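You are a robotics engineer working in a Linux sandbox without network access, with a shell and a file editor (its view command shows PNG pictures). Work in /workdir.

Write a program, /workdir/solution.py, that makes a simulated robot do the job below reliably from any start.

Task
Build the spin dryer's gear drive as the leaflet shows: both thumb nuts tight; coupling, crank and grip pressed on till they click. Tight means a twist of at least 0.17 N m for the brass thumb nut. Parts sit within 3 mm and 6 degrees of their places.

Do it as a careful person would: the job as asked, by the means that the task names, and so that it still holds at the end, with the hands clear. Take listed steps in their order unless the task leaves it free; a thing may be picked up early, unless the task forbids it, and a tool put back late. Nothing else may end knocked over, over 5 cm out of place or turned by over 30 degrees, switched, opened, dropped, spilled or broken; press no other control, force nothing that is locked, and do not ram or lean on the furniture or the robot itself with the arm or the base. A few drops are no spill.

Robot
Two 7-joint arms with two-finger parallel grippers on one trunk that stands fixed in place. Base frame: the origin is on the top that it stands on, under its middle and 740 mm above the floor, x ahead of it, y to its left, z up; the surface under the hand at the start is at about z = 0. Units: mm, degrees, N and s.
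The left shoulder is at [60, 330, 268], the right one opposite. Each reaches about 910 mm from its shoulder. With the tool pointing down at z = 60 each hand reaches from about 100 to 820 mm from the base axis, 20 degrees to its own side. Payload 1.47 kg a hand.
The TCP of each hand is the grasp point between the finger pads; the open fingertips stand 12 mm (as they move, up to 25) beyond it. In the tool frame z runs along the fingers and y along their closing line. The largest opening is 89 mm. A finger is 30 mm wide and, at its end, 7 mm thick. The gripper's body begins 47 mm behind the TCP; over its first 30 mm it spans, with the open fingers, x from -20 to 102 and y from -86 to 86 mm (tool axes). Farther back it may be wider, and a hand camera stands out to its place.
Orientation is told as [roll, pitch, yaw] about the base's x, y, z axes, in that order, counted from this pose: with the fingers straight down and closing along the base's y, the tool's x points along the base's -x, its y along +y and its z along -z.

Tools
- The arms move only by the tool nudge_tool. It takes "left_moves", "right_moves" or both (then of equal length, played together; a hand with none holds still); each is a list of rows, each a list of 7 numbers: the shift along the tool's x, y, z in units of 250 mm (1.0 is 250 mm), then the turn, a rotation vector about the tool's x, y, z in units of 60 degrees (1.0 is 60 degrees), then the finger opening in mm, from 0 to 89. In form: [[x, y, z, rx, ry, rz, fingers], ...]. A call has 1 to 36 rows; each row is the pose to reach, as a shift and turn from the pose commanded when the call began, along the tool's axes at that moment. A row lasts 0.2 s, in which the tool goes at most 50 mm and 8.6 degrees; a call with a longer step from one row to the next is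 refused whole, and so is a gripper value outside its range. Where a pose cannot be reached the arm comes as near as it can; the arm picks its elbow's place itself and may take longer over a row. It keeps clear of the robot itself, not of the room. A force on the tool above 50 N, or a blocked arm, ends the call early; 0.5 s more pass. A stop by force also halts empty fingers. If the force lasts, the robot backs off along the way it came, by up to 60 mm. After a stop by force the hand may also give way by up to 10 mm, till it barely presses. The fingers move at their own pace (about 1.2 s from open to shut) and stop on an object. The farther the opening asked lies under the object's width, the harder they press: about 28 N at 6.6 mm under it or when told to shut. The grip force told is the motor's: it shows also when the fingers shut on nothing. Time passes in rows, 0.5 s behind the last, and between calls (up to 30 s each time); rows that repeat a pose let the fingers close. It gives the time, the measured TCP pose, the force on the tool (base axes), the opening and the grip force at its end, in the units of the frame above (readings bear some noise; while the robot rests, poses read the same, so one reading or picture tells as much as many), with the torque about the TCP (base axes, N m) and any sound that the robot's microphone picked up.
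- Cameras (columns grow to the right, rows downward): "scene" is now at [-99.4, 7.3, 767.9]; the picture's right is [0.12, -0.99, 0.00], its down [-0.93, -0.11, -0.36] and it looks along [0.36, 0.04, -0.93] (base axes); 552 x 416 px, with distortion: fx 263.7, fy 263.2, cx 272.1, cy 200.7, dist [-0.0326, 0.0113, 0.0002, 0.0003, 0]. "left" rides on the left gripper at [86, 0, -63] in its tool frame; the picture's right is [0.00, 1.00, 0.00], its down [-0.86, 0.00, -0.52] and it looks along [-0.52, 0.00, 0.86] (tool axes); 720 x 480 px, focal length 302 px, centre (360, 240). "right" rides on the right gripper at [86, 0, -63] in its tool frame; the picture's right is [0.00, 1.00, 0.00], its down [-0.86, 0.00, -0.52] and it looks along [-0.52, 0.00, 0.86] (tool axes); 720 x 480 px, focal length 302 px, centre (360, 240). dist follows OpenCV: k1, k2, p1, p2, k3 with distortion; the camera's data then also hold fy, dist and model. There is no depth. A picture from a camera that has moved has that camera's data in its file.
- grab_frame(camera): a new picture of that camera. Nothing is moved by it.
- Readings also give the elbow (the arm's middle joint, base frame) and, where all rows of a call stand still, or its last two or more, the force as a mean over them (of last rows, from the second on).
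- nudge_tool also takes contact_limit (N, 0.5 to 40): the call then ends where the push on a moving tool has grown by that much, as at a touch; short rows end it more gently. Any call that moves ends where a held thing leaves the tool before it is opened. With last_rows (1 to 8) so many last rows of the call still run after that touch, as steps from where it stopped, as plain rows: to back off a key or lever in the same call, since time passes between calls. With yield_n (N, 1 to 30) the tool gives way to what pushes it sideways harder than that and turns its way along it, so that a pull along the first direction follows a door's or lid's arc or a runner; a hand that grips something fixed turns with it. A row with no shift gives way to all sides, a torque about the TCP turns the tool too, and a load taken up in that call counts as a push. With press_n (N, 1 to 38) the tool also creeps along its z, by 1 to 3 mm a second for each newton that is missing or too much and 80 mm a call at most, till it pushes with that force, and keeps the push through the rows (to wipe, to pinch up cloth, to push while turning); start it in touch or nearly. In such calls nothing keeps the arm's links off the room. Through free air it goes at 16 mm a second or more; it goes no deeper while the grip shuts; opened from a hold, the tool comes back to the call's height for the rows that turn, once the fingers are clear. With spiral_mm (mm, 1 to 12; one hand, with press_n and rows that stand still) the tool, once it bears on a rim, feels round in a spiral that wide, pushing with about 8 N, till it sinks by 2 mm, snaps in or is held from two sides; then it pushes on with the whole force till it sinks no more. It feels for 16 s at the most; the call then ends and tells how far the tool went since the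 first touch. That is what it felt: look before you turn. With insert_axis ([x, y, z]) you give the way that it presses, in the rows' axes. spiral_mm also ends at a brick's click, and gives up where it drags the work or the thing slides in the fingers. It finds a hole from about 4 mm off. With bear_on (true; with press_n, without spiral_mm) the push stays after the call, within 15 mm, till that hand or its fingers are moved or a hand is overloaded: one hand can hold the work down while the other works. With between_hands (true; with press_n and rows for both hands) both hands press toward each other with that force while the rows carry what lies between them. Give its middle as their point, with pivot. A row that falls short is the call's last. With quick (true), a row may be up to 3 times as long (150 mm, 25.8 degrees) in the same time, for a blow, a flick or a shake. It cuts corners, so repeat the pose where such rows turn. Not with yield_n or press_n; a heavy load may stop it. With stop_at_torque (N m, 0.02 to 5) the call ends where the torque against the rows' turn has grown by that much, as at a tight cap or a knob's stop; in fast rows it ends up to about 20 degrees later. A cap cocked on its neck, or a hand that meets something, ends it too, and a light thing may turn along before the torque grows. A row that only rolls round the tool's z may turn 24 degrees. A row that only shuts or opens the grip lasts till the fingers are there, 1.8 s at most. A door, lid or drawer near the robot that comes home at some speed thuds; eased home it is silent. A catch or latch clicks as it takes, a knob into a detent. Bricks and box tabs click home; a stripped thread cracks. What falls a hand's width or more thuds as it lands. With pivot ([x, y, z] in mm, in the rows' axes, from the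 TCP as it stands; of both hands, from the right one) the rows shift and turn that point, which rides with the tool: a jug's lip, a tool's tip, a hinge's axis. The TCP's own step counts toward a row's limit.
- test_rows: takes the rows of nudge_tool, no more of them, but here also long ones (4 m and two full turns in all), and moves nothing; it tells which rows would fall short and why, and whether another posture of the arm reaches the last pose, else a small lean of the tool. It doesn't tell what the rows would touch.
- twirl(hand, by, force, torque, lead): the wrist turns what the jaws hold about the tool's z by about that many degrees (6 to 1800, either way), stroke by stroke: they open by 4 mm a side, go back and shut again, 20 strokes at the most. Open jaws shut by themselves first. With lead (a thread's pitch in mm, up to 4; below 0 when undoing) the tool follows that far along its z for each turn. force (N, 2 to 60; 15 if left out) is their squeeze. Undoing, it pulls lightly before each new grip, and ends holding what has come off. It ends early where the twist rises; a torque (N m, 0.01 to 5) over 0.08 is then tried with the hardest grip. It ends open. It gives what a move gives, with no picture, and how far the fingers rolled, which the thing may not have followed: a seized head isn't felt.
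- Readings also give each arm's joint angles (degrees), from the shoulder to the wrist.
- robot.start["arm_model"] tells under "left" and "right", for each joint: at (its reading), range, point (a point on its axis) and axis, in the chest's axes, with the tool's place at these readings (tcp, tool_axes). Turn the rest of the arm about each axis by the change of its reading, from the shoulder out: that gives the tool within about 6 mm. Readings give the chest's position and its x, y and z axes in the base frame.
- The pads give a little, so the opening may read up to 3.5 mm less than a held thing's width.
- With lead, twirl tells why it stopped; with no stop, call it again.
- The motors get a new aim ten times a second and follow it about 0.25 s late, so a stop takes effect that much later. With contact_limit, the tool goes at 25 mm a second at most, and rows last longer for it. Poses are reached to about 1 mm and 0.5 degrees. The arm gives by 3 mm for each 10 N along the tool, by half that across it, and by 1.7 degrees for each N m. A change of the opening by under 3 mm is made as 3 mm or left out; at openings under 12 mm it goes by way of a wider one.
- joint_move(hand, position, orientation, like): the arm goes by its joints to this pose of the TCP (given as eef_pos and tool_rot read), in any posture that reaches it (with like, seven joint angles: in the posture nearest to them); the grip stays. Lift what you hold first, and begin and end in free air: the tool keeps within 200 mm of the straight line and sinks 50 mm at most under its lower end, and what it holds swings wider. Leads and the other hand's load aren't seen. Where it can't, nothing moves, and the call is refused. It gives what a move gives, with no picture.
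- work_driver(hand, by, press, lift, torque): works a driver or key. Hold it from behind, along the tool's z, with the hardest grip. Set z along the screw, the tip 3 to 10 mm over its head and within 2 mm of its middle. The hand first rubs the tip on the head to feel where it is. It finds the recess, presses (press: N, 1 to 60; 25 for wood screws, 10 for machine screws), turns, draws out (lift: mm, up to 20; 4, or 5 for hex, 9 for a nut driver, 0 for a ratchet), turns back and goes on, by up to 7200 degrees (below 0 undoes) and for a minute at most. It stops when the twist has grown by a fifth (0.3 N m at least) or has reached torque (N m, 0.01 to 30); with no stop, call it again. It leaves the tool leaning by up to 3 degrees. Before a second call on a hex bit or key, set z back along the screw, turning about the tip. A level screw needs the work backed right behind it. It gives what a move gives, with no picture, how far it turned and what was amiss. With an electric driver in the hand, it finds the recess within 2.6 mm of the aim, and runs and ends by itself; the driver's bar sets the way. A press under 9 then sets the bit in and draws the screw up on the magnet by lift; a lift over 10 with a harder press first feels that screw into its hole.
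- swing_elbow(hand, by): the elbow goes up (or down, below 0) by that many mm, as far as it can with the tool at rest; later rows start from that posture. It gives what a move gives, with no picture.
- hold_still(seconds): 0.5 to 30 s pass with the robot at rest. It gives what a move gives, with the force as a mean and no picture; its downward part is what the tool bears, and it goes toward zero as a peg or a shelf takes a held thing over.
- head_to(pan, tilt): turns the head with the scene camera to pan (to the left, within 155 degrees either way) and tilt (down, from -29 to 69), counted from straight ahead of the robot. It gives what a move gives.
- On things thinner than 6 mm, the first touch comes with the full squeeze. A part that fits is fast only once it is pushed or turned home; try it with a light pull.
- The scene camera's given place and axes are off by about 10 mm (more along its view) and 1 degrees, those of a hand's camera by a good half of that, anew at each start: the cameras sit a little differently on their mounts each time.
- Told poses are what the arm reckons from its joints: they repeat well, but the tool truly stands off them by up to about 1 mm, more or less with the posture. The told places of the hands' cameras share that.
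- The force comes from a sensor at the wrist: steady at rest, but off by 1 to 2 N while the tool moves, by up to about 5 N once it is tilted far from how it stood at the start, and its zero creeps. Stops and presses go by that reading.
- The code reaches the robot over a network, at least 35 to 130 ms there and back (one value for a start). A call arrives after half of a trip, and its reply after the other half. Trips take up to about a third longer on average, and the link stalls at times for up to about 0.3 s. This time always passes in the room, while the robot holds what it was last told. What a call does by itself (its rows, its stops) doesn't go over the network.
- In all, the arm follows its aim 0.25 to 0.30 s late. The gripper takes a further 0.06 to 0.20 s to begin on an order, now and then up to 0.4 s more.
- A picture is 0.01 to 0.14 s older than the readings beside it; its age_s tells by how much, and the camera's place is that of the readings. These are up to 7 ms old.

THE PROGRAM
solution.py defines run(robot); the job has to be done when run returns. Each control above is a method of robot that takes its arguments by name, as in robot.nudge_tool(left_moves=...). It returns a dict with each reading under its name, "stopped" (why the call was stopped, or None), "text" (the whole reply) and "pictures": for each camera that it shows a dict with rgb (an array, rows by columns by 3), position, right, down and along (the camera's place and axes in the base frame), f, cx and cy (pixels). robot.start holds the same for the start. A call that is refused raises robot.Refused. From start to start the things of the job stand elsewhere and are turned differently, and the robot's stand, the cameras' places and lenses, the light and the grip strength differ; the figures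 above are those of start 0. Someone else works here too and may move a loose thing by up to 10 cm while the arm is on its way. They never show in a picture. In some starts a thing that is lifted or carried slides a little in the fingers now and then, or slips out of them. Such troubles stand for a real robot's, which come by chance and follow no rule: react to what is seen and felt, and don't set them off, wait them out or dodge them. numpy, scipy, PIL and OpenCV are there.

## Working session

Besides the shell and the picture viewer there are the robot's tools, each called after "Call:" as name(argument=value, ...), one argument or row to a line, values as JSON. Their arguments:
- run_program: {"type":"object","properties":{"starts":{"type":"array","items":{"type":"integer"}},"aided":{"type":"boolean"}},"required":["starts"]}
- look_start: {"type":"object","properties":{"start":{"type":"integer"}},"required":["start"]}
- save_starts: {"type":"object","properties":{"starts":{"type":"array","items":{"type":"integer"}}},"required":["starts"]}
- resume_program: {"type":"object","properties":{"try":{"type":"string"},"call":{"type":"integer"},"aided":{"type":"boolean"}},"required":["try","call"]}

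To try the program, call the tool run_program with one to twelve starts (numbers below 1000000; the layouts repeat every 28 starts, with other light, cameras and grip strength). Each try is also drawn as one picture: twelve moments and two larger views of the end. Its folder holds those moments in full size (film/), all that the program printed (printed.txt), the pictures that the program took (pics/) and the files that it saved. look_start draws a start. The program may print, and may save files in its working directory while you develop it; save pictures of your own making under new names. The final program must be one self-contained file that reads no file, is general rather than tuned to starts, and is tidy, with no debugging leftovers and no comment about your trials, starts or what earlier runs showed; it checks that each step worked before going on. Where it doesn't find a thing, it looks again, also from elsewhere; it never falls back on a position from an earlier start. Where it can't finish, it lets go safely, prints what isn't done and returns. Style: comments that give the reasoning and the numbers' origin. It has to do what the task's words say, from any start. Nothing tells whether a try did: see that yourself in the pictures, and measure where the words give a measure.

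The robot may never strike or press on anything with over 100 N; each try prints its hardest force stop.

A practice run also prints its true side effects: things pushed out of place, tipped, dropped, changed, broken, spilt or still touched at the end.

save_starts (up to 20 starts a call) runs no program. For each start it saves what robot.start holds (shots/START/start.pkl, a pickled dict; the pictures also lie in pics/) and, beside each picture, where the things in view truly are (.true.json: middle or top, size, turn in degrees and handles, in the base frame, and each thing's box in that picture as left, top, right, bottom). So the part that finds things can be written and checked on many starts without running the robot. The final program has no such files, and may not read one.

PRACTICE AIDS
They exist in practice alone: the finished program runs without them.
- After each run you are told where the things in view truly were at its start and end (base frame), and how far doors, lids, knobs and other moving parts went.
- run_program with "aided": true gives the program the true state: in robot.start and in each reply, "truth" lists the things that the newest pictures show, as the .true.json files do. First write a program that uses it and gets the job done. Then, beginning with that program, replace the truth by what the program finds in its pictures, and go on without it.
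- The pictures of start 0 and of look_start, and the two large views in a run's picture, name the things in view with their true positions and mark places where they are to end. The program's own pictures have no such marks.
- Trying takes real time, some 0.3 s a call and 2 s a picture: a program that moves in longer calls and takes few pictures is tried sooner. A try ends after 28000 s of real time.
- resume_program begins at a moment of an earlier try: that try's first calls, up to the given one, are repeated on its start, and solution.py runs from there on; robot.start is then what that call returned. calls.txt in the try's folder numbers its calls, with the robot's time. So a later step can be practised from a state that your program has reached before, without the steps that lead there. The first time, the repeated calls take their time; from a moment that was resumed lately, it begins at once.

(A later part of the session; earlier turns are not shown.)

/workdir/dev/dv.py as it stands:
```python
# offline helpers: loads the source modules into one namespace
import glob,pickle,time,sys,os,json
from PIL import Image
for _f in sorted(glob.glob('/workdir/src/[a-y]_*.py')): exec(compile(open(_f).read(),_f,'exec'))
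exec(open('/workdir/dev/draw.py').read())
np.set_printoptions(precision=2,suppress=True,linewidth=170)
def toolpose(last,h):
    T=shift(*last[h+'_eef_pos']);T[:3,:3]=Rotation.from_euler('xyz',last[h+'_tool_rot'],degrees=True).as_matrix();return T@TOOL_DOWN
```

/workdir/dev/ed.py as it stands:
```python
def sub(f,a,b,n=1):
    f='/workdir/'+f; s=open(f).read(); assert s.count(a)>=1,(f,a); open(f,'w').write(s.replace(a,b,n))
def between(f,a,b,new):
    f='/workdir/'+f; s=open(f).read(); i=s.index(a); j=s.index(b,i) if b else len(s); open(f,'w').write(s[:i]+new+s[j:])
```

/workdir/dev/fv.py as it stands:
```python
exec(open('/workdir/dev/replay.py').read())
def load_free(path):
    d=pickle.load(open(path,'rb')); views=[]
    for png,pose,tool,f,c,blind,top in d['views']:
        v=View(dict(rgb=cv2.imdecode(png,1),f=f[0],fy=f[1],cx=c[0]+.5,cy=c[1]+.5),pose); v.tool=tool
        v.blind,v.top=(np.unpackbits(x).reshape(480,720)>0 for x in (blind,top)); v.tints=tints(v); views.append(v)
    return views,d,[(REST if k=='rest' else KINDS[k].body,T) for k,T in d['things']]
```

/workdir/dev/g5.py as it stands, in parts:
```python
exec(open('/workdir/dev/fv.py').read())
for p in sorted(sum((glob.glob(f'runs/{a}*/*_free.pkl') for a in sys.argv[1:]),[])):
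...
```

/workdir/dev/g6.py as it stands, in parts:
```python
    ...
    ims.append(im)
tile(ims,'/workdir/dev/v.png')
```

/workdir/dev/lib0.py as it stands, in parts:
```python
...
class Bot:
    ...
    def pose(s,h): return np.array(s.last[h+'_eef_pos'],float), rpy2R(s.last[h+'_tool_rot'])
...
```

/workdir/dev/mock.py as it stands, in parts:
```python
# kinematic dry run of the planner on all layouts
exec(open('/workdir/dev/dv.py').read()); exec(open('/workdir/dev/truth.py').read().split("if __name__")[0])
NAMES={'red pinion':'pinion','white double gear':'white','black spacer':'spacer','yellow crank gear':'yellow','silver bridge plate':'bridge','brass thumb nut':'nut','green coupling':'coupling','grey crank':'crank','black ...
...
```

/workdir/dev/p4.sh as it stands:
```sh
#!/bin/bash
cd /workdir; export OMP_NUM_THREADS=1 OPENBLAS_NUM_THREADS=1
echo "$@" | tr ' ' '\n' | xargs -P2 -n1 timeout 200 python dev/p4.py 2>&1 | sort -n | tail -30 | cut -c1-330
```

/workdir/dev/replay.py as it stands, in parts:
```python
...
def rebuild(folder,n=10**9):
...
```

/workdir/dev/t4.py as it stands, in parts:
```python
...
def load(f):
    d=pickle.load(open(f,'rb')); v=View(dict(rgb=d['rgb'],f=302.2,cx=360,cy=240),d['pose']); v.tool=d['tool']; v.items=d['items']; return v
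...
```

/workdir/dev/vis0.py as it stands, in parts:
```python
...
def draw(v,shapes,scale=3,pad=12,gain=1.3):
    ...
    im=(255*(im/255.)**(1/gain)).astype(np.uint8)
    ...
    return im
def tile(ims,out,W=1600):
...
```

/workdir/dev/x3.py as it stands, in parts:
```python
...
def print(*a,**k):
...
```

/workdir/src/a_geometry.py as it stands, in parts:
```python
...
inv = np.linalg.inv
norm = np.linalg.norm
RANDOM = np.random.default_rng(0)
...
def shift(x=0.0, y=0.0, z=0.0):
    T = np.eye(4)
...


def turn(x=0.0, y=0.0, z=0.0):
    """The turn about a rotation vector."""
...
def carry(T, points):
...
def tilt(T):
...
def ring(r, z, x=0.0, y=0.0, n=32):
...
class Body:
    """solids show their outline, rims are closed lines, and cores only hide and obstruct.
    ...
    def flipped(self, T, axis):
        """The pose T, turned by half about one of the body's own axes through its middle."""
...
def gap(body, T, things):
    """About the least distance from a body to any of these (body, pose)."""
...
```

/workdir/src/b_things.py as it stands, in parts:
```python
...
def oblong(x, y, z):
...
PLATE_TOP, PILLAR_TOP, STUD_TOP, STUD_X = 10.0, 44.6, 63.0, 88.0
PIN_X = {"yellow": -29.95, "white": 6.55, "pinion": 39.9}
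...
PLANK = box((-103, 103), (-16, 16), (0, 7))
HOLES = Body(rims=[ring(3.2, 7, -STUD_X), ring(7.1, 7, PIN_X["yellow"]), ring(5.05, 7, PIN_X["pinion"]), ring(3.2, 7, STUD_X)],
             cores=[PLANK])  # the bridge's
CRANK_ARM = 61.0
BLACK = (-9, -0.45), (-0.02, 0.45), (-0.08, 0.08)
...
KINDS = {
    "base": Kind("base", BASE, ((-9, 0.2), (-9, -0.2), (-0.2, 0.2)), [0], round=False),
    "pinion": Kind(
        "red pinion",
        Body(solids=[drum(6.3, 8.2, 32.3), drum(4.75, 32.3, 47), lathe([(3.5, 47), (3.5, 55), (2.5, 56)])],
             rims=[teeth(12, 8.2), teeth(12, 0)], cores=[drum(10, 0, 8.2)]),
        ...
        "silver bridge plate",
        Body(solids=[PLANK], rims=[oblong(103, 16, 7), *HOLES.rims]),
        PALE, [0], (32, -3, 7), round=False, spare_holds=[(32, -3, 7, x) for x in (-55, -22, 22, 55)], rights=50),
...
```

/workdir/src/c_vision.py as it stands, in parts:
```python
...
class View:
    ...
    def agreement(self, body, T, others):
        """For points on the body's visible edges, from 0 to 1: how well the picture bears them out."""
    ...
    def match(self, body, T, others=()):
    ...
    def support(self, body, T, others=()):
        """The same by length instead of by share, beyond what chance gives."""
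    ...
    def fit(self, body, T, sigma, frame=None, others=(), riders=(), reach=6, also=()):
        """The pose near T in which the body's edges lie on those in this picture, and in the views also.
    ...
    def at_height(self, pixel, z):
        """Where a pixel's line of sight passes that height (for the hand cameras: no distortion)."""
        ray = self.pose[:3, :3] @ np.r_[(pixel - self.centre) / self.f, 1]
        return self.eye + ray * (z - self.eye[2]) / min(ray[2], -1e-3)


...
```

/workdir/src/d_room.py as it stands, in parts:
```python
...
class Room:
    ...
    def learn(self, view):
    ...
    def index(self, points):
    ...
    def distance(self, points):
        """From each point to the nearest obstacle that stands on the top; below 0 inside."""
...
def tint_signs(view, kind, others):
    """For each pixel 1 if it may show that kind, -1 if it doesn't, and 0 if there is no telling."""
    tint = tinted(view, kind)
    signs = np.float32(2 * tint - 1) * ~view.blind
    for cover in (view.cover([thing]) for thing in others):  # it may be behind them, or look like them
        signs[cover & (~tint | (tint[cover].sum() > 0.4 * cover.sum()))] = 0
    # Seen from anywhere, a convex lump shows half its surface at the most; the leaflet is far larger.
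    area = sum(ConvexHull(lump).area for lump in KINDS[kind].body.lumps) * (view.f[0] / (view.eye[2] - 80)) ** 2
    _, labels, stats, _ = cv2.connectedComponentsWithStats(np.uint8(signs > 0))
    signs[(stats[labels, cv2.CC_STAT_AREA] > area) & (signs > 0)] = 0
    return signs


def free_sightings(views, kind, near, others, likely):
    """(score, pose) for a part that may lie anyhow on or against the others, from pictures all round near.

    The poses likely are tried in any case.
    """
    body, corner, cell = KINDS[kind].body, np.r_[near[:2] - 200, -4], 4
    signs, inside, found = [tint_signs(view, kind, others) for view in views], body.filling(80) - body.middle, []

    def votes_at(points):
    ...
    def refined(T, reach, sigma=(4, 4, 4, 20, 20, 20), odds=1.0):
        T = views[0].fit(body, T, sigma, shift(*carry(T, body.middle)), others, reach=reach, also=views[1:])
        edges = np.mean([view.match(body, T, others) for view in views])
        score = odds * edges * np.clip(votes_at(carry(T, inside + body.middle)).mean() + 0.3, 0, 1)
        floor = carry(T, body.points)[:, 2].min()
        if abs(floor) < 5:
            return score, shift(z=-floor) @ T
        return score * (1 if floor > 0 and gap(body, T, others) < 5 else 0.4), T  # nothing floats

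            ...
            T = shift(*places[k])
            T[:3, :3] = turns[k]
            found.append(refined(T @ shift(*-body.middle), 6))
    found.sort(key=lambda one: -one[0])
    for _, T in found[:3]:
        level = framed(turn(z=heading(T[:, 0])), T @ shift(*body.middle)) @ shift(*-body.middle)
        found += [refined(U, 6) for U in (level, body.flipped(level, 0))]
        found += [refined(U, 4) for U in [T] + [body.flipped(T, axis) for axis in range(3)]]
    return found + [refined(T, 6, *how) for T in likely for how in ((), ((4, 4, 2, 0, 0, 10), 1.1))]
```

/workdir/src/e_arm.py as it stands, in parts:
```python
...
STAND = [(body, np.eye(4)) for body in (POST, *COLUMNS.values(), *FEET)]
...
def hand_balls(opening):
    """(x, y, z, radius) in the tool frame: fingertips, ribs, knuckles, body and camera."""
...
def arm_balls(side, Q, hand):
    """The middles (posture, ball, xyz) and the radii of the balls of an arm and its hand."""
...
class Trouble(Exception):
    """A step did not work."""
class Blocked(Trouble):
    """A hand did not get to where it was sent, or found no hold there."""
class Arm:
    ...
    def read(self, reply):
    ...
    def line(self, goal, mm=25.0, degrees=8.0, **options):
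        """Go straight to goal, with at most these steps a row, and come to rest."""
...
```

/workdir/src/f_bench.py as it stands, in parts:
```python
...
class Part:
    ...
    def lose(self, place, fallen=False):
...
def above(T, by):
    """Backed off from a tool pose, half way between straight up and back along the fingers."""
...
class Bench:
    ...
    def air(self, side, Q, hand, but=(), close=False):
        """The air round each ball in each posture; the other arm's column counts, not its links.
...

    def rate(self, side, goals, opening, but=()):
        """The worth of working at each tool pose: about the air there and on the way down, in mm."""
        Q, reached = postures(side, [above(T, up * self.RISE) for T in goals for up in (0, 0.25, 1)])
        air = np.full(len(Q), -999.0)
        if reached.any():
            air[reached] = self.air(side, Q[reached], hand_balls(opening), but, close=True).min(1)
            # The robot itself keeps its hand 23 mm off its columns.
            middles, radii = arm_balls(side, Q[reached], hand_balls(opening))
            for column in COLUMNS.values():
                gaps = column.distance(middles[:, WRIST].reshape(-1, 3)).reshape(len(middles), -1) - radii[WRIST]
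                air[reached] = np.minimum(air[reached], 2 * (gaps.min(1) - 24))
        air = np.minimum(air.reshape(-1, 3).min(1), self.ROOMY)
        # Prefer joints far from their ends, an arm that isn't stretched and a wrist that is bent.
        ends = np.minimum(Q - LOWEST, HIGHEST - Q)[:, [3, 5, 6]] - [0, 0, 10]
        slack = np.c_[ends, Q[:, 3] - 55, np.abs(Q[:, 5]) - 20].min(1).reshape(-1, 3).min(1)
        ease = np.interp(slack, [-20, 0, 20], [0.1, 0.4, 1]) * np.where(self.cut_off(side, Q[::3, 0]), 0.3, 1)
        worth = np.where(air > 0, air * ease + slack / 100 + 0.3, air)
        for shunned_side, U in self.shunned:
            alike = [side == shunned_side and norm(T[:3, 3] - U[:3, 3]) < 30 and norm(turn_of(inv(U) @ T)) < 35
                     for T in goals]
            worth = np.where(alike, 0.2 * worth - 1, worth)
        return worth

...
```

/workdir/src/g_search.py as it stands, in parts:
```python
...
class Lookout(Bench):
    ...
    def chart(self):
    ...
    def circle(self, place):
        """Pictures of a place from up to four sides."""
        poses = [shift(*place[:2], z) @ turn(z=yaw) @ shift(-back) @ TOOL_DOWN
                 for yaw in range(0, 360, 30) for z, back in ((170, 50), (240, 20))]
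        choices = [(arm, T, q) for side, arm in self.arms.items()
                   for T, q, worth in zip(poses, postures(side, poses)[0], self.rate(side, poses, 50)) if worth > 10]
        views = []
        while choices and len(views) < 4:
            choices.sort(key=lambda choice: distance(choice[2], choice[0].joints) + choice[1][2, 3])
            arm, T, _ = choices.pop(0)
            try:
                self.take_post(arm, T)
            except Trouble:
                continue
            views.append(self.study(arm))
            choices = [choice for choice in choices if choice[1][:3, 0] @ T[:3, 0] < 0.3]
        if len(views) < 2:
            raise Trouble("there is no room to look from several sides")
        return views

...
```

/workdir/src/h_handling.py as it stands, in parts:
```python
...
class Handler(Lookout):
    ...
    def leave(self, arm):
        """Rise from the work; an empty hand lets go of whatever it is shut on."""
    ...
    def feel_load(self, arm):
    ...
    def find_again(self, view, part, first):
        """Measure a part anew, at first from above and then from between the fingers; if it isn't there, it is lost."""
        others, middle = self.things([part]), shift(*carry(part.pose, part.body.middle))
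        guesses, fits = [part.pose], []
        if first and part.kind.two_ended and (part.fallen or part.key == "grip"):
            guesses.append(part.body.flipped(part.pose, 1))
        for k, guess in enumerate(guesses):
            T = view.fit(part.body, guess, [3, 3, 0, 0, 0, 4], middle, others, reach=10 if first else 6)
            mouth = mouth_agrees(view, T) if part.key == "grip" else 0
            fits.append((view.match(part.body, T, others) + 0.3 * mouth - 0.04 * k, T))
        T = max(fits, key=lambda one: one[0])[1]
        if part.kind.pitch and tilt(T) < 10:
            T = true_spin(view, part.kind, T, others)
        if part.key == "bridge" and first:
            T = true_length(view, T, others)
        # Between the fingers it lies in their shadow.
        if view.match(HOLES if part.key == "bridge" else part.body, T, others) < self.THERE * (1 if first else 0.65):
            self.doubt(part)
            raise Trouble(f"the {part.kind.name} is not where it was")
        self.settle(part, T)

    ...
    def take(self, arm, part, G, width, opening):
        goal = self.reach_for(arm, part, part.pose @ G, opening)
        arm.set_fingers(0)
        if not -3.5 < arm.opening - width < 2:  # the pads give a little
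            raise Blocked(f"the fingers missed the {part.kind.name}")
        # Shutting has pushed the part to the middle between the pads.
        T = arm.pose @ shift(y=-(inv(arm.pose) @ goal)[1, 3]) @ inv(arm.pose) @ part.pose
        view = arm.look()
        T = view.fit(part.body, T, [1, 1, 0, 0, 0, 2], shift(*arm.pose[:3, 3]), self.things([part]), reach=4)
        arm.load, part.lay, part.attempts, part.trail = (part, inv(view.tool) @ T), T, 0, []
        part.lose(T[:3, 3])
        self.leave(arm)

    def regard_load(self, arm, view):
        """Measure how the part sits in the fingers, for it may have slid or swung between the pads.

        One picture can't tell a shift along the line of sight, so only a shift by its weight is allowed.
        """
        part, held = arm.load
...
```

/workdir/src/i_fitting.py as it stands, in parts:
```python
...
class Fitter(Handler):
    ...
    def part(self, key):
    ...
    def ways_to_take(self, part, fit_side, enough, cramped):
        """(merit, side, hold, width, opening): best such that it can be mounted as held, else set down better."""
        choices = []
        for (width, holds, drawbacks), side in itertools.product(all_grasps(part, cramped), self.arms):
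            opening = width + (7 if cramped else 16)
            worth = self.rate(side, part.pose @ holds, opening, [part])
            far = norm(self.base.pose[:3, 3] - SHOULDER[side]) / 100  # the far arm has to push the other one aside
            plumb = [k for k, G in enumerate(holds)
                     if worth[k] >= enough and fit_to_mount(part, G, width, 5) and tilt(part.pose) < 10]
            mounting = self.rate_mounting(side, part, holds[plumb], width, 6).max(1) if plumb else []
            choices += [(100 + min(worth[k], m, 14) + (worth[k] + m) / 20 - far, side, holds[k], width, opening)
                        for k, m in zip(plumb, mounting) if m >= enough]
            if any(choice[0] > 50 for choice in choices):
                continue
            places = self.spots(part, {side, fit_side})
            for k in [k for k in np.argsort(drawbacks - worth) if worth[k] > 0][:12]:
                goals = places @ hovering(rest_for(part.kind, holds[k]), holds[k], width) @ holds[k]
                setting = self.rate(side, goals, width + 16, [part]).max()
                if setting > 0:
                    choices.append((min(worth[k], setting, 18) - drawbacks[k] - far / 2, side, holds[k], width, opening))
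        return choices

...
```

```bash
cd /workdir && cat > /tmp/e3.py <<'EOF'
exec(open('dev/ed.py').read())
between('src/b_things.py','HOLES = Body(','CRANK_ARM','''HOLES = Body(rims=[ring(r, z, x) for r, x in ((3.2, -STUD_X), (7.1, PIN_X["yellow"]), (5.05, PIN_X["pinion"]), (3.2, STUD_X))
                   for z in (0.2, 6.9)], cores=[PLANK])  # the bridge's
'''.replace('(0.2, 6.9)','(0, 7)'))
sub('src/b_things.py','rims=[oblong(103, 16, 7), *HOLES.rims]','rims=[oblong(103, 16, 7), oblong(103, 16, 0), *HOLES.rims]')
sub('src/c_vision.py','''        ray = self.pose[:3, :3] @ np.r_[(pixel - self.centre) / self.f, 1]
        return self.eye + ray * (z - self.eye[2]) / min(ray[2], -1e-3)''','''        ray = (pixel - self.centre) / self.f @ self.pose[:3, :2].T + self.pose[:3, 2]
        return self.eye + ray * (z - self.eye[2]) / np.minimum(ray[..., 2:], -1e-3)''')
between('src/d_room.py','''    # Seen from anywhere, a convex lump''','''    return signs''','')
sub('src/g_search.py','''        if len(views) < 2:
            raise Trouble("there is no room to look from several sides")
''','''            self.room.learn(views[-1])
        if len(views) < 2:
            raise Trouble("there is no room to look from several sides")
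        self.chart()
        for view in views:  # the leaflet shows the parts' tints too
            view.blind |= self.room.distance(view.at_height(np.indices(view.size).T, 0)) < 0
''')
sub('src/h_handling.py','''fits.append((view.match(part.body, T, others) + 0.3 * mouth - 0.04 * k, T))''','''fits.append((view.support(part.body, T, others) * (1 + 0.6 * mouth - 0.04 * k), T))''')
EOF
python3 /tmp/e3.py; cat > dev/g13.py <<'EOF'
# candidates of the free sightings, with their features
exec(open('/workdir/dev/fv.py').read())
import inspect as I
src=open('src/d_room.py').read(); src=src[src.index('def free_sightings'):]
src=src.replace("        if abs(floor) <","        FEAT.append(dict(T=T,odds=odds,a=[view.agreement(body,T,others) for view in views],votes=votes_at(carry(T, inside + body.middle)).mean(),floor=floor,gap=gap(body,T,others) if floor>1 else 0))\n        if abs(floor) <")
exec(src)
rooms={}; ps=sorted(glob.glob('runs/03[0-9]*/*_free.pkl'))[int(sys.argv[1])::2]; out=[]
for p in ps:
    f=p.split('/')[1]
    try: views,d,o=load_free(p)
    except Exception as e: continue
    ts=[t for t in d['truth'] or [] if NAMES.get(t['name'])==d['kind']]
    if f not in rooms:
        rooms.clear(); rooms[f]=rebuild(f,30)
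    b=rooms[f]; b.surveyed=True
    for v in views: b.room.learn(v)
    b.room.chart(o+STAND)
    for v in views: v.blind|=b.room.distance(v.at_height(np.indices(v.size).T,0))<0
    FEAT=[]; r=free_sightings(views,d['kind'],d['near'],o,d['on_top'])
    for x in FEAT: x['a']=np.array([(a.sum(),len(a)) for a in x['a']])
    out.append(dict(p=p,kind=d['kind'],ts=ts,feat=FEAT))
pickle.dump(out,open(f'/tmp/free{sys.argv[1]}.pkl','wb'))
EOF
ls runs/03[0-9]*/*_free.pkl | wc -l; export OMP_NUM_THREADS=1; time (python3 dev/g13.py 0 & python3 dev/g13.py 1; wait)
```

```text
161
real	8m31.153s
user	16m37.794s
sys	0m1.667s
```

```bash
cd /workdir && cat > dev/g14.py <<'EOF'
exec(open('/workdir/dev/dv.py').read())
D=sorted(pickle.load(open('/tmp/free0.pkl','rb'))+pickle.load(open('/tmp/free1.pkl','rb')),key=lambda d:d['p'])
def score(x,k,mode):
    a=x['a']; body=KINDS[k].body; floor=x['floor']
    e=(a[:,0]/a[:,1]).mean()
    if 'n' in mode: e=(2*a[:,0]/(a[:,1]+4*body.radius)).mean()
    if 'h' in mode: e=(1.5*a[:,0]/(a[:,1]+2*body.radius)).mean()
    s=x['odds']*e*np.clip(x['votes']+.3,0,1)
    if abs(floor)<5: return s*(1-max(abs(floor)-1.5,0)/10*('f' in mode)),shift(z=-floor)@x['T']
    return s*(1 if floor>0 and x['gap']<5 else .4),x['T']
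def judge(d,T):
    k=d['kind']; c=carry(T,KINDS[k].body.middle); t=min(d['ts'],key=lambda t:norm(c-t['centre']))
    dt=abs(tilt(T)-t['tilt'])
    if k in('spacer','bridge'): dt=min(dt,abs(180-tilt(T)-t['tilt']))
    return norm(c-t['centre']),dt
for mode in sys.argv[1:]:
    bad=[];ok=0;low=[]
    for d in D:
        if not d['feat']: continue
        s,T=max((score(x,d['kind'],mode) for x in d['feat']),key=lambda o:o[0])
        e=judge(d,T) if d['ts'] else (999,0)
        good=e[0]<6 and e[1]<12
        name=d['p'][6:-9].replace('_start','.')
        if good and s>.27: ok+=1
        elif s>.27: bad.append(f"{name} {s:.2f} e{e[0]:.0f}/{e[1]:.0f}")
        elif good: low.append(f"{name} {s:.2f}")
    print('MODE',mode,'ok',ok,'BAD',len(bad),'; '.join(bad),'LOW','; '.join(low))
EOF
python3 dev/g14.py - f fn fh
```

```text
MODE - ok 129 BAD 26 31.18/176_nut 0.32 e8/42; 31.19/288_nut 0.28 e9/8; 31.19/320_nut 0.34 e4/15; 31.19/338_nut 0.31 e98/65; 31.19/391_nut 0.28 e75/78; 31.19/408_nut 0.52 e4/175; 31.19/460_nut 0.36 e6/92; 34.20/289_yellow 0.72 e234/0; 34.22/555_coupling 0.27 e13/120; 34.23/308_nut 0.61 e6/178; 35.0/192_yellow 0.81 e118/0; 35.19/043_pinion 0.38 e9/7; 35.19/191_yellow 0.41 e118/103; 35.19/223_yellow 0.58 e235/0; 35.19/287_bridge 0.67 e5/18; 35.19/309_bridge 0.59 e5/18; 35.19/352_bridge 0.61 e5/18; 35.19/466_nut 0.69 e17/0; 35.19/524_nut 0.36 e10/150; 35.19/578_nut 0.60 e5/104; 35.2/138_white 0.44 e10/2; 35.2/356_bridge 0.69 e17/1; 35.2/409_bridge 0.35 e31/60; 35.25/414_coupling 0.58 e6/166; 35.3/445_nut 0.67 e1/180; 35.3/536_nut 0.45 e4/141 LOW 31.19/450_nut 0.25; 34.27/625_grip 0.23
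MODE f ok 130 BAD 24 31.18/176_nut 0.32 e8/42; 31.19/288_nut 0.28 e9/8; 31.19/320_nut 0.34 e4/15; 31.19/338_nut 0.31 e98/65; 31.19/408_nut 0.52 e4/175; 31.19/460_nut 0.36 e6/92; 34.20/289_yellow 0.72 e234/0; 34.22/555_coupling 0.27 e13/120; 34.23/308_nut 0.61 e6/178; 35.0/192_yellow 0.81 e118/0; 35.19/043_pinion 0.38 e9/7; 35.19/191_yellow 0.41 e118/103; 35.19/223_yellow 0.58 e235/0; 35.19/287_bridge 0.67 e5/18; 35.19/309_bridge 0.59 e5/18; 35.19/326_bridge 0.54 e5/18; 35.19/352_bridge 0.61 e5/18; 35.19/466_nut 0.69 e17/0; 35.19/524_nut 0.32 e10/27; 35.19/578_nut 0.60 e5/104; 35.2/356_bridge 0.69 e17/1; 35.2/409_bridge 0.30 e38/14; 35.25/414_coupling 0.58 e6/166; 35.3/536_nut 0.45 e4/141 LOW 31.19/450_nut 0.25; 34.27/625_grip 0.23
MODE fn ok 131 BAD 25 31.18/176_nut 0.43 e8/42; 31.19/288_nut 0.36 e9/8; 31.19/320_nut 0.48 e4/15; 31.19/338_nut 0.35 e6/127; 31.19/358_nut 0.34 e9/19; 31.19/408_nut 0.80 e4/175; 31.19/460_nut 0.50 e6/91; 34.20/289_yellow 0.95 e234/0; 34.22/555_coupling 0.32 e13/120; 34.23/308_nut 0.79 e6/178; 35.0/192_yellow 1.06 e118/0; 35.19/043_pinion 0.31 e9/7; 35.19/191_yellow 0.53 e118/103; 35.19/223_yellow 0.76 e235/0; 35.19/287_bridge 0.83 e5/18; 35.19/309_bridge 0.73 e5/18; 35.19/326_bridge 0.66 e5/18; 35.19/352_bridge 0.76 e5/18; 35.19/466_nut 0.98 e17/0; 35.19/524_nut 0.49 e10/27; 35.19/578_nut 0.84 e5/104; 35.2/356_bridge 0.88 e14/1; 35.2/409_bridge 0.37 e31/60; 35.25/414_coupling 0.72 e6/166; 35.3/536_nut 0.64 e4/141 LOW 34.27/625_grip 0.20
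MODE fh ok 131 BAD 25 31.18/176_nut 0.38 e8/42; 31.19/288_nut 0.33 e9/8; 31.19/320_nut 0.42 e4/15; 31.19/338_nut 0.32 e98/65; 31.19/358_nut 0.31 e9/19; 31.19/408_nut 0.68 e4/175; 31.19/460_nut 0.44 e6/91; 34.20/289_yellow 0.86 e234/0; 34.22/555_coupling 0.31 e13/120; 34.23/308_nut 0.72 e6/178; 35.0/192_yellow 0.96 e118/0; 35.19/043_pinion 0.33 e9/7; 35.19/191_yellow 0.48 e118/103; 35.19/223_yellow 0.69 e235/0; 35.19/287_bridge 0.77 e5/18; 35.19/309_bridge 0.67 e5/18; 35.19/326_bridge 0.62 e5/18; 35.19/352_bridge 0.70 e5/18; 35.19/466_nut 0.86 e17/0; 35.19/524_nut 0.42 e10/27; 35.19/578_nut 0.74 e5/104; 35.2/356_bridge 0.81 e14/1; 35.2/409_bridge 0.34 e38/14; 35.25/414_coupling 0.67 e6/166; 35.3/536_nut 0.56 e4/141 LOW 34.27/625_grip 0.21
```

```bash
cd /workdir && cat > /tmp/g15.py <<'EOF'
import sys; A=sys.argv[1:]; sys.argv=sys.argv[:1]
exec(open('/workdir/dev/g14.py').read()); exec(open('/workdir/dev/fv.py').read())
ims=[]
for d in D:
    name=d['p'][6:-9].replace('_start','.')
    if name not in A: continue
    r=sorted([(*score(x,d['kind'],'f'),x) for x in d['feat']],key=lambda o:-o[0])
    print(name,len(r[0][2]['a']),'views',[t['tilt'] for t in d['ts']],end=' ')
    for s,T,x in r[:1]+[o for o in r if judge(d,o[1])[0]<6 and judge(d,o[1])[1]<12][:1]: print('| %.2f e%.0f/%.0f v%.2f fl%.1f'%(s,*judge(d,T),x['votes'],x['floor']),x['a'].sum(0).round(),end='')
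    print()
    views,dd,o=load_free(d['p'])
    if d['kind']=='bridge': ims+=[cv2.resize(draw(v,[(KINDS[d['kind']].body,r[0][2]['T'])],2,5,others=o),None,fx=.8,fy=.8) for v in views[:2]]
    else: ims+=[draw(v,[(KINDS[d['kind']].body,r[0][2]['T'])],3,8,others=o) for v in views[:2]]
tile(ims,'/workdir/dev/v.png')
EOF
python3 /tmp/g15.py 31.19/408_nut 34.23/308_nut 35.19/287_bridge 35.19/578_nut 35.3/536_nut 35.25/414_coupling 35.19/524_nut 35.19/043_pinion
```

```text
31.19/408_nut 4 views [0, 0] | 0.52 e4/175 v0.98 fl60.9 [409. 765.]
34.23/308_nut 4 views [0, 180] | 0.61 e6/178 v0.75 fl46.4 [251. 396.]| 0.51 e1/2 v0.71 fl51.2 [316. 607.]
35.19/043_pinion 4 views [0] | 0.38 e9/7 v0.84 fl1.2 [125. 340.]
35.19/287_bridge 3 views [162] | 0.67 e5/18 v0.85 fl0.9 [1235. 2028.]| 0.17 e2/2 v0.85 fl-5.1 [ 866. 2004.]
35.19/524_nut 4 views [150] | 0.32 e10/27 v0.54 fl1.1 [303. 694.]
35.19/578_nut 4 views [0, 143] | 0.60 e5/104 v0.96 fl50.6 [308. 514.]| 0.53 e1/2 v0.96 fl50.5 [343. 643.]
35.25/414_coupling 4 views [7] | 0.58 e6/166 v0.71 fl59.7 [201. 346.]| 0.50 e2/0 v0.72 fl64.2 [210. 417.]
35.3/536_nut 4 views [147, 0] | 0.45 e4/141 v0.74 fl52.9 [251. 551.]
```

View /workdir/dev/v.png

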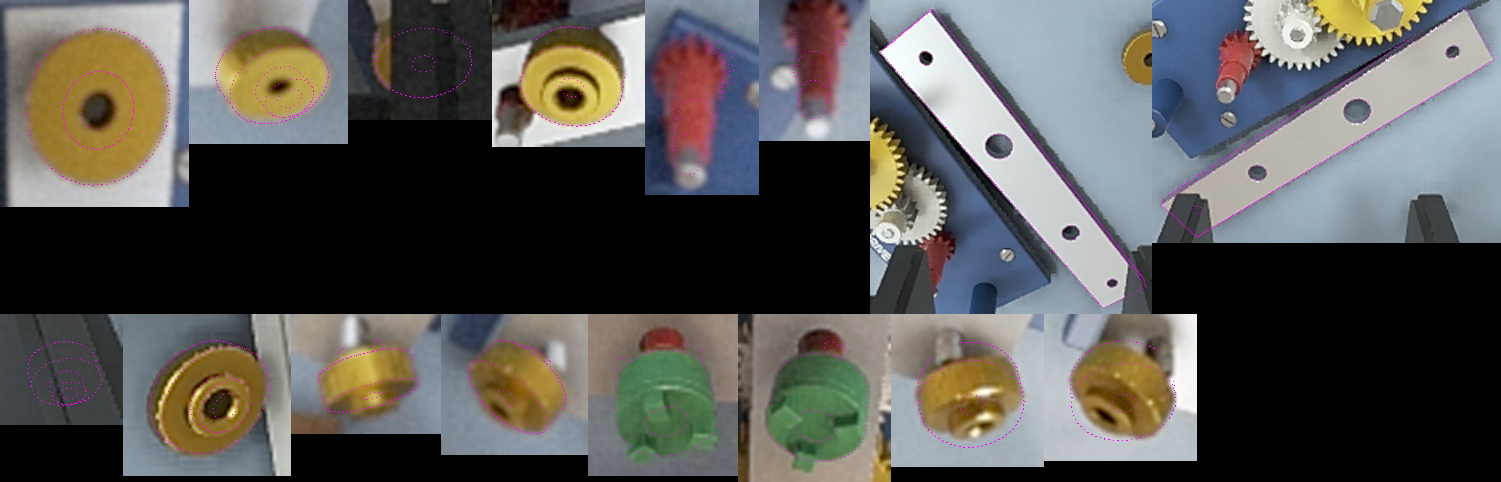

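```bash
cd /workdir && cat > /tmp/e4.py <<'EOF'
exec(open('dev/ed.py').read())
sub('src/d_room.py','''            return score, shift(z=-floor) @ T
''','''            return score * min(1, 1.15 - abs(floor) / 10), shift(z=-floor) @ T
''')
sub('src/d_room.py','''    return found + [refined(T, 6, *how) for T in likely for how in ((), ((4, 4, 2, 0, 0, 10), 1.1))]''',
'''    found += [refined(T, 6, *how) for T in likely for how in ((), ((4, 4, 2, 0, 0, 10), 1.1))]
    levers = np.sqrt(body.radius ** 2 - (np.ptp(body.points, axis=0) / 2) ** 2).clip(12)
    for _ in range(16):  # shaking it by about 4 mm frees the best one from neighbouring edges
        shake = shift(*body.middle + RANDOM.normal(0, 2, 3)) @ turn(*RANDOM.normal(0, 230 / levers)) @ shift(*-body.middle)
        found.append(refined(max(found, key=lambda one: one[0])[1] @ shake, 6))
    if KINDS[kind].two_ended:  # its drum fits either way up; the right way explains more edges
        score, T = max(found, key=lambda one: one[0])
        drum_middle = shift(*body.lumps[0].mean(0))
        rivals = [refined(T @ drum_middle @ turn(x=180) @ turn(z=a) @ inv(drum_middle), 4) for a in (0, 40, 80)]
        found.append((score + 0.01, max([T] + [U for other, U in rivals if other > 0.7 * score],
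                                        key=lambda U: sum(view.support(body, U, others) for view in views))))
    return found''')
EOF
python3 /tmp/e4.py; cat > dev/g16.py <<'EOF'
# replay the free sightings with the room's mask; prints the wrong ones
exec(open('/workdir/dev/fv.py').read())
rooms={}; ps=sorted(glob.glob('runs/0[3-9][0-9]*/*_free.pkl')); nm=lambda p:p[6:-9].replace('_start','.')
ps=[p for p in ps if len(sys.argv)<3 or any(a in nm(p) for a in sys.argv[2:])][int(sys.argv[1])::2]; ok=0
for p in ps:
    f=p.split('/')[1]
    try: views,d,o=load_free(p)
    except Exception as e: continue
    k=d['kind']; ts=[t for t in d['truth'] or [] if NAMES.get(t['name'])==k]
    if not ts: continue
    if f not in rooms: rooms.clear(); rooms[f]=rebuild(f,30)
    b=rooms[f]
    for v in views: b.room.learn(v)
    b.room.chart(o+STAND)
    for v in views: v.blind|=b.room.distance(v.at_height(np.indices(v.size).T,0))<0
    s,T=max(free_sightings(views,k,d['near'],o,d['on_top']+[shift(*d['near'])]),key=lambda o:o[0])
    c=carry(T,KINDS[k].body.middle); t=min(ts,key=lambda t:norm(c-t['centre'])); dt=abs(tilt(T)-t['tilt'])
    if k in('spacer','bridge'): dt=min(dt,abs(180-tilt(T)-t['tilt']))
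    if norm(c-t['centre'])<6 and dt<10 and s>.27: ok+=1
    else: print(f"{nm(p)} {s:.2f} e{norm(c-t['centre']):.0f}/{dt:.0f};",end=' ')
print('ok',ok)
EOF
export OMP_NUM_THREADS=1; A="31.19/408_nut 34.23/308_nut _bridge 35.19/578_nut 35.3/536_nut 35.25/414_coupling 35.19/524_nut 35.19/043_pinion 35.3/445 31.18/176 34.22/555"; time (python3 dev/g16.py 0 $A & python3 dev/g16.py 1 $A; wait)
```

```text
34.22/555_coupling 0.28 e13/120; 35.19/287_bridge 0.67 e5/18; ok 14
34.25/183_bridge 0.54 e13/1; 35.19/309_bridge 0.59 e5/18; 35.19/352_bridge 0.61 e5/18; 35.19/524_nut 0.32 e10/27; ok 12
real	3m24.709s
user	5m57.059s
sys	0m0.918s
```

```bash
cd /workdir && cat > /tmp/g17.py <<'EOF'
exec(open('/workdir/dev/fv.py').read())
views,d,o=load_free('runs/035_start19/287_bridge_free.pkl'); body=KINDS['bridge'].body; ims=[]
for T in (d['T'],body.flipped(d['T'],2)):
  for roll in (0,-8,8):
    U=views[0].fit(body,T@turn(x=roll),(4,4,4,20,20,20),shift(*carry(T,body.middle)),o,reach=6,also=views[1:])
    print(round(tilt(U)),carry(U,body.points)[:,2].min().round(1),[round(v.match(body,U,o),2) for v in views],[round(v.match(HOLES,U,o),2) for v in views])
    if roll==0: ims=[draw(v,[(body,U)],2,5,others=o) for v in views]
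tile(ims,'/workdir/dev/v.png')
EOF
python3 /tmp/g17.py
```

```text
0 0.8 [0.62, 0.76, 0.45] [0.87, 0.63, 0.39]
14 -1.1 [0.43, 0.66, 0.67] [0.31, 0.33, 0.77]
0 0.8 [0.62, 0.76, 0.45] [0.87, 0.63, 0.39]
0 0.8 [0.58, 0.72, 0.43] [0.37, 0.21, 0.24]
0 0.8 [0.57, 0.72, 0.43] [0.37, 0.21, 0.24]
14 -1.1 [0.42, 0.65, 0.63] [0.19, 0.14, 0.36]
```

View /workdir/dev/v.png

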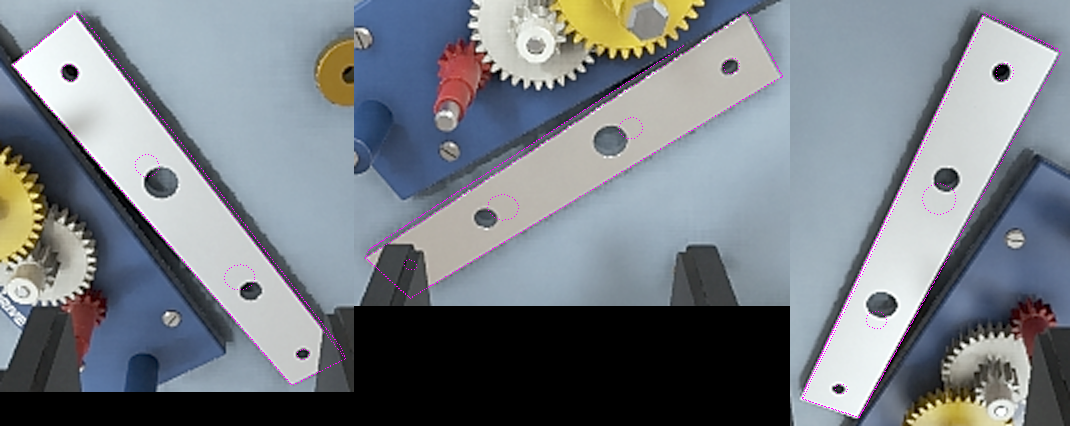

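```bash
cd /workdir && cat > /tmp/e5.py <<'EOF'
exec(open('dev/ed.py').read())
sub('src/h_handling.py','''        # Between the fingers it lies in their shadow.
        if view.match(HOLES if part.key == "bridge" else part.body, T, others) < self.THERE * (1 if first else 0.65):''','''        # Between the fingers it lies in their shadow. The bridge's straight sides would fit anywhere along it.
        marks = HOLES if part.key == "bridge" else part.body
        if view.match(marks, T, others) < self.THERE * (1 if first and marks is not HOLES else 0.65):''')
sub('src/h_handling.py','''        part.lose(T[:3, 3])
        self.leave(arm)
''','''        part.lose(T[:3, 3])
        arm.line(above(arm.pose, 12), mm=3, contact_limit=15)  # ten times the heaviest part's weight
        self.feel_load(arm)
        if arm.stopped:
            arm.load, part.fallen = None, True
            raise Blocked(f"the {part.kind.name} is caught")
        self.leave(arm)
''')
sub('src/f_bench.py','''    def rate(self, side, goals, opening, but=()):
        """The worth of working at each tool pose: about the air there and on the way down, in mm."""
''','''    def rate(self, side, goals, openings, but=()):
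        """The worth of working at each tool pose: about the air there and on the way down, in mm."""
        hand = np.vstack([hand_balls(opening) for opening in np.atleast_1d(openings)])
''')
sub('src/f_bench.py','self.air(side, Q[reached], hand_balls(opening), but','self.air(side, Q[reached], hand, but')
sub('src/f_bench.py','arm_balls(side, Q[reached], hand_balls(opening))','arm_balls(side, Q[reached], hand)')
sub('src/i_fitting.py','''            worth = self.rate(side, part.pose @ holds, opening, [part])
''','''            # A fallen part may lie against a pin, which would get between the fingers too.
            worth = self.rate(side, part.pose @ holds, (opening, width + 2) if part.fallen else opening, [part])
''')
EOF
python3 /tmp/e5.py; dev/build.sh dev/x_common.py dev/x3.py dev/x5.py; cat dev/mock.py | head -60; dev/p4.sh 1 2
```

```text
# kinematic dry run of the planner on all layouts
exec(open('/workdir/dev/dv.py').read()); exec(open('/workdir/dev/truth.py').read().split("if __name__")[0])
NAMES={'red pinion':'pinion','white double gear':'white','black spacer':'spacer','yellow crank gear':'yellow','silver bridge plate':'bridge','brass thumb nut':'nut','green coupling':'coupling','grey crank':'crank','black crank grip':'grip'}
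B=pickle.load(open('/workdir/dev/bases.pkl','rb')); OUT=[]
def jm(s,q): s.joints=np.array(q); s.pose=frames(s.side,q)[2][0]; s.stopped=None; s.moves=getattr(s,'moves',0)+1
def play(s,poses,openings=None,**o):
    q,ok=postures(s.side,poses[-1]); q=q[0]; q[6]=s.joints[6]+wrap(q[6]-s.joints[6]); s.joints=q; s.pose=frames(s.side,q)[2][0]; s.stopped=None
    if openings: s.asked=s.opening=openings[-1]
Arm.joint_move=jm; Arm.play=play; Arm.look=lambda s,p=None:None
class Mock(Fitter):
    def find_again(s,*a,**k): pass
    def put(s,arm,place): part,h=arm.load; s.come_over(arm,place@inv(h)); arm.go(place@inv(h)); part.pose=place if tilt(place)>60 else shift(*place[:2,3])@turn(z=heading(place[:,0])); arm.load=None; part.stations=part.stations+[place[:3,3]]; s.leave(arm)
    def regard_load(s,*a): pass
    def take(s,arm,part,G,w,o):
        OUT.append('%s%.0f'%(arm.side[0],s.rate(arm.side,[part.pose@G],o,[part])[0])+('' if G[2,2]<-.99 else '/%.0f'%(180-tilt(G))))
        s.reach_for(arm,part,part.pose@G,o); arm.opening=w; arm.asked=0; arm.load=part,inv(G); part.lay=part.pose; part.lose(part.pose[:3,3]); s.leave(arm)
    def mount(s,arm,spin):
        part,h=arm.load; T=s.seat(part)@turn(z=spin); OUT.append('M%.0f'%s.rate(arm.side,[T@inv(h)],arm.opening+8)[0])
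        s.come_over(arm,T@inv(h)); arm.go(T@inv(h)); arm.load=None; part.pose=T; part.placed=True; arm.set_fingers(arm.opening+8)
        if part.key=='nut': OUT.append('s%d'%np.ptp(s.free_rolls(arm,part,34)))
        s.leave(arm); part.done=True
    def scout(s): pass
    def drag(s,p):
        T=p.pose; Fitter.drag(s,p); p.pose=shift(*(p.last_place-carry(T,p.body.middle))*[1,1,0])@T; OUT.append('DRAG'+s.errand[0][0]+str((p.pose-T)[:2,3].round()))
    def search(s,*a): raise SystemError
def mock(st):
    class R:
        class Refused(Exception): pass
    R.start=pickle.load(open(f'/workdir/shots/{st}/start.pkl','rb')); b=Mock(R); b.base.pose,edges,_,_=B[st]; c=b.room.cells
    b.room.height[Room.inside(edges,c)>0]=0; b.room.votes[b.room.height==0]=1; nuts=[5,6]
    for t in truth(st):
        k=NAMES.get(t['name']); F=shift(*t['centre'][:2])@turn(z=t['yaw']); L=carry(inv(F),c)
        if 'leaflet' in t['name']: b.room.height=np.maximum(b.room.height,np.where((abs(L[...,0])<220)&(L[...,1]>-105),np.clip((L[...,1]+110)*3.5,0,280),0))
        elif 'bin' in t['name']: b.room.height[(abs(L[...,0])<70)&(abs(L[...,1])<100)]=170
        elif k:
            p=b.parts[nuts.pop()] if k=='nut' else b.part(k); K=KINDS[k]
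            T=turn(z=t['yaw']+{'crank':180,'grip':90}.get(k,0))@K.rests[st%2 if k=='crank' else 0]; m=carry(T,K.body.middle)
            p.pose=shift(*(np.array(t['centre'][:2])-m[:2]))@T
            if k=='bridge': b.rest=[(REST,shift(z=-14)@p.pose)]
    b.room.height=b.room.height.astype(np.float32); b.chart(); b.surveyed=True
    for a in b.arms.values(): a.opening=50
    return b
1 |pi r16 M16 |wh r20 M18 |sp r22 M8 |ye l19 M11 |br r17 M20 |nu r16 M13 s168 |nu r12 M13 s168 |co r12 M23 |cr r13/55 r13 M25 |gr r26/55 r18 M26 26s
2 |pi |wh r18 M13 |sp l20 M13 |ye r19 M18 |br r14 M14 |nu l26 M15 s168 |nu l17 M16 s168 |co l13 M26 |cr r1/90 r23/41 r21 M19 |gr l23/111 r26/62 r19 M26 40s
```

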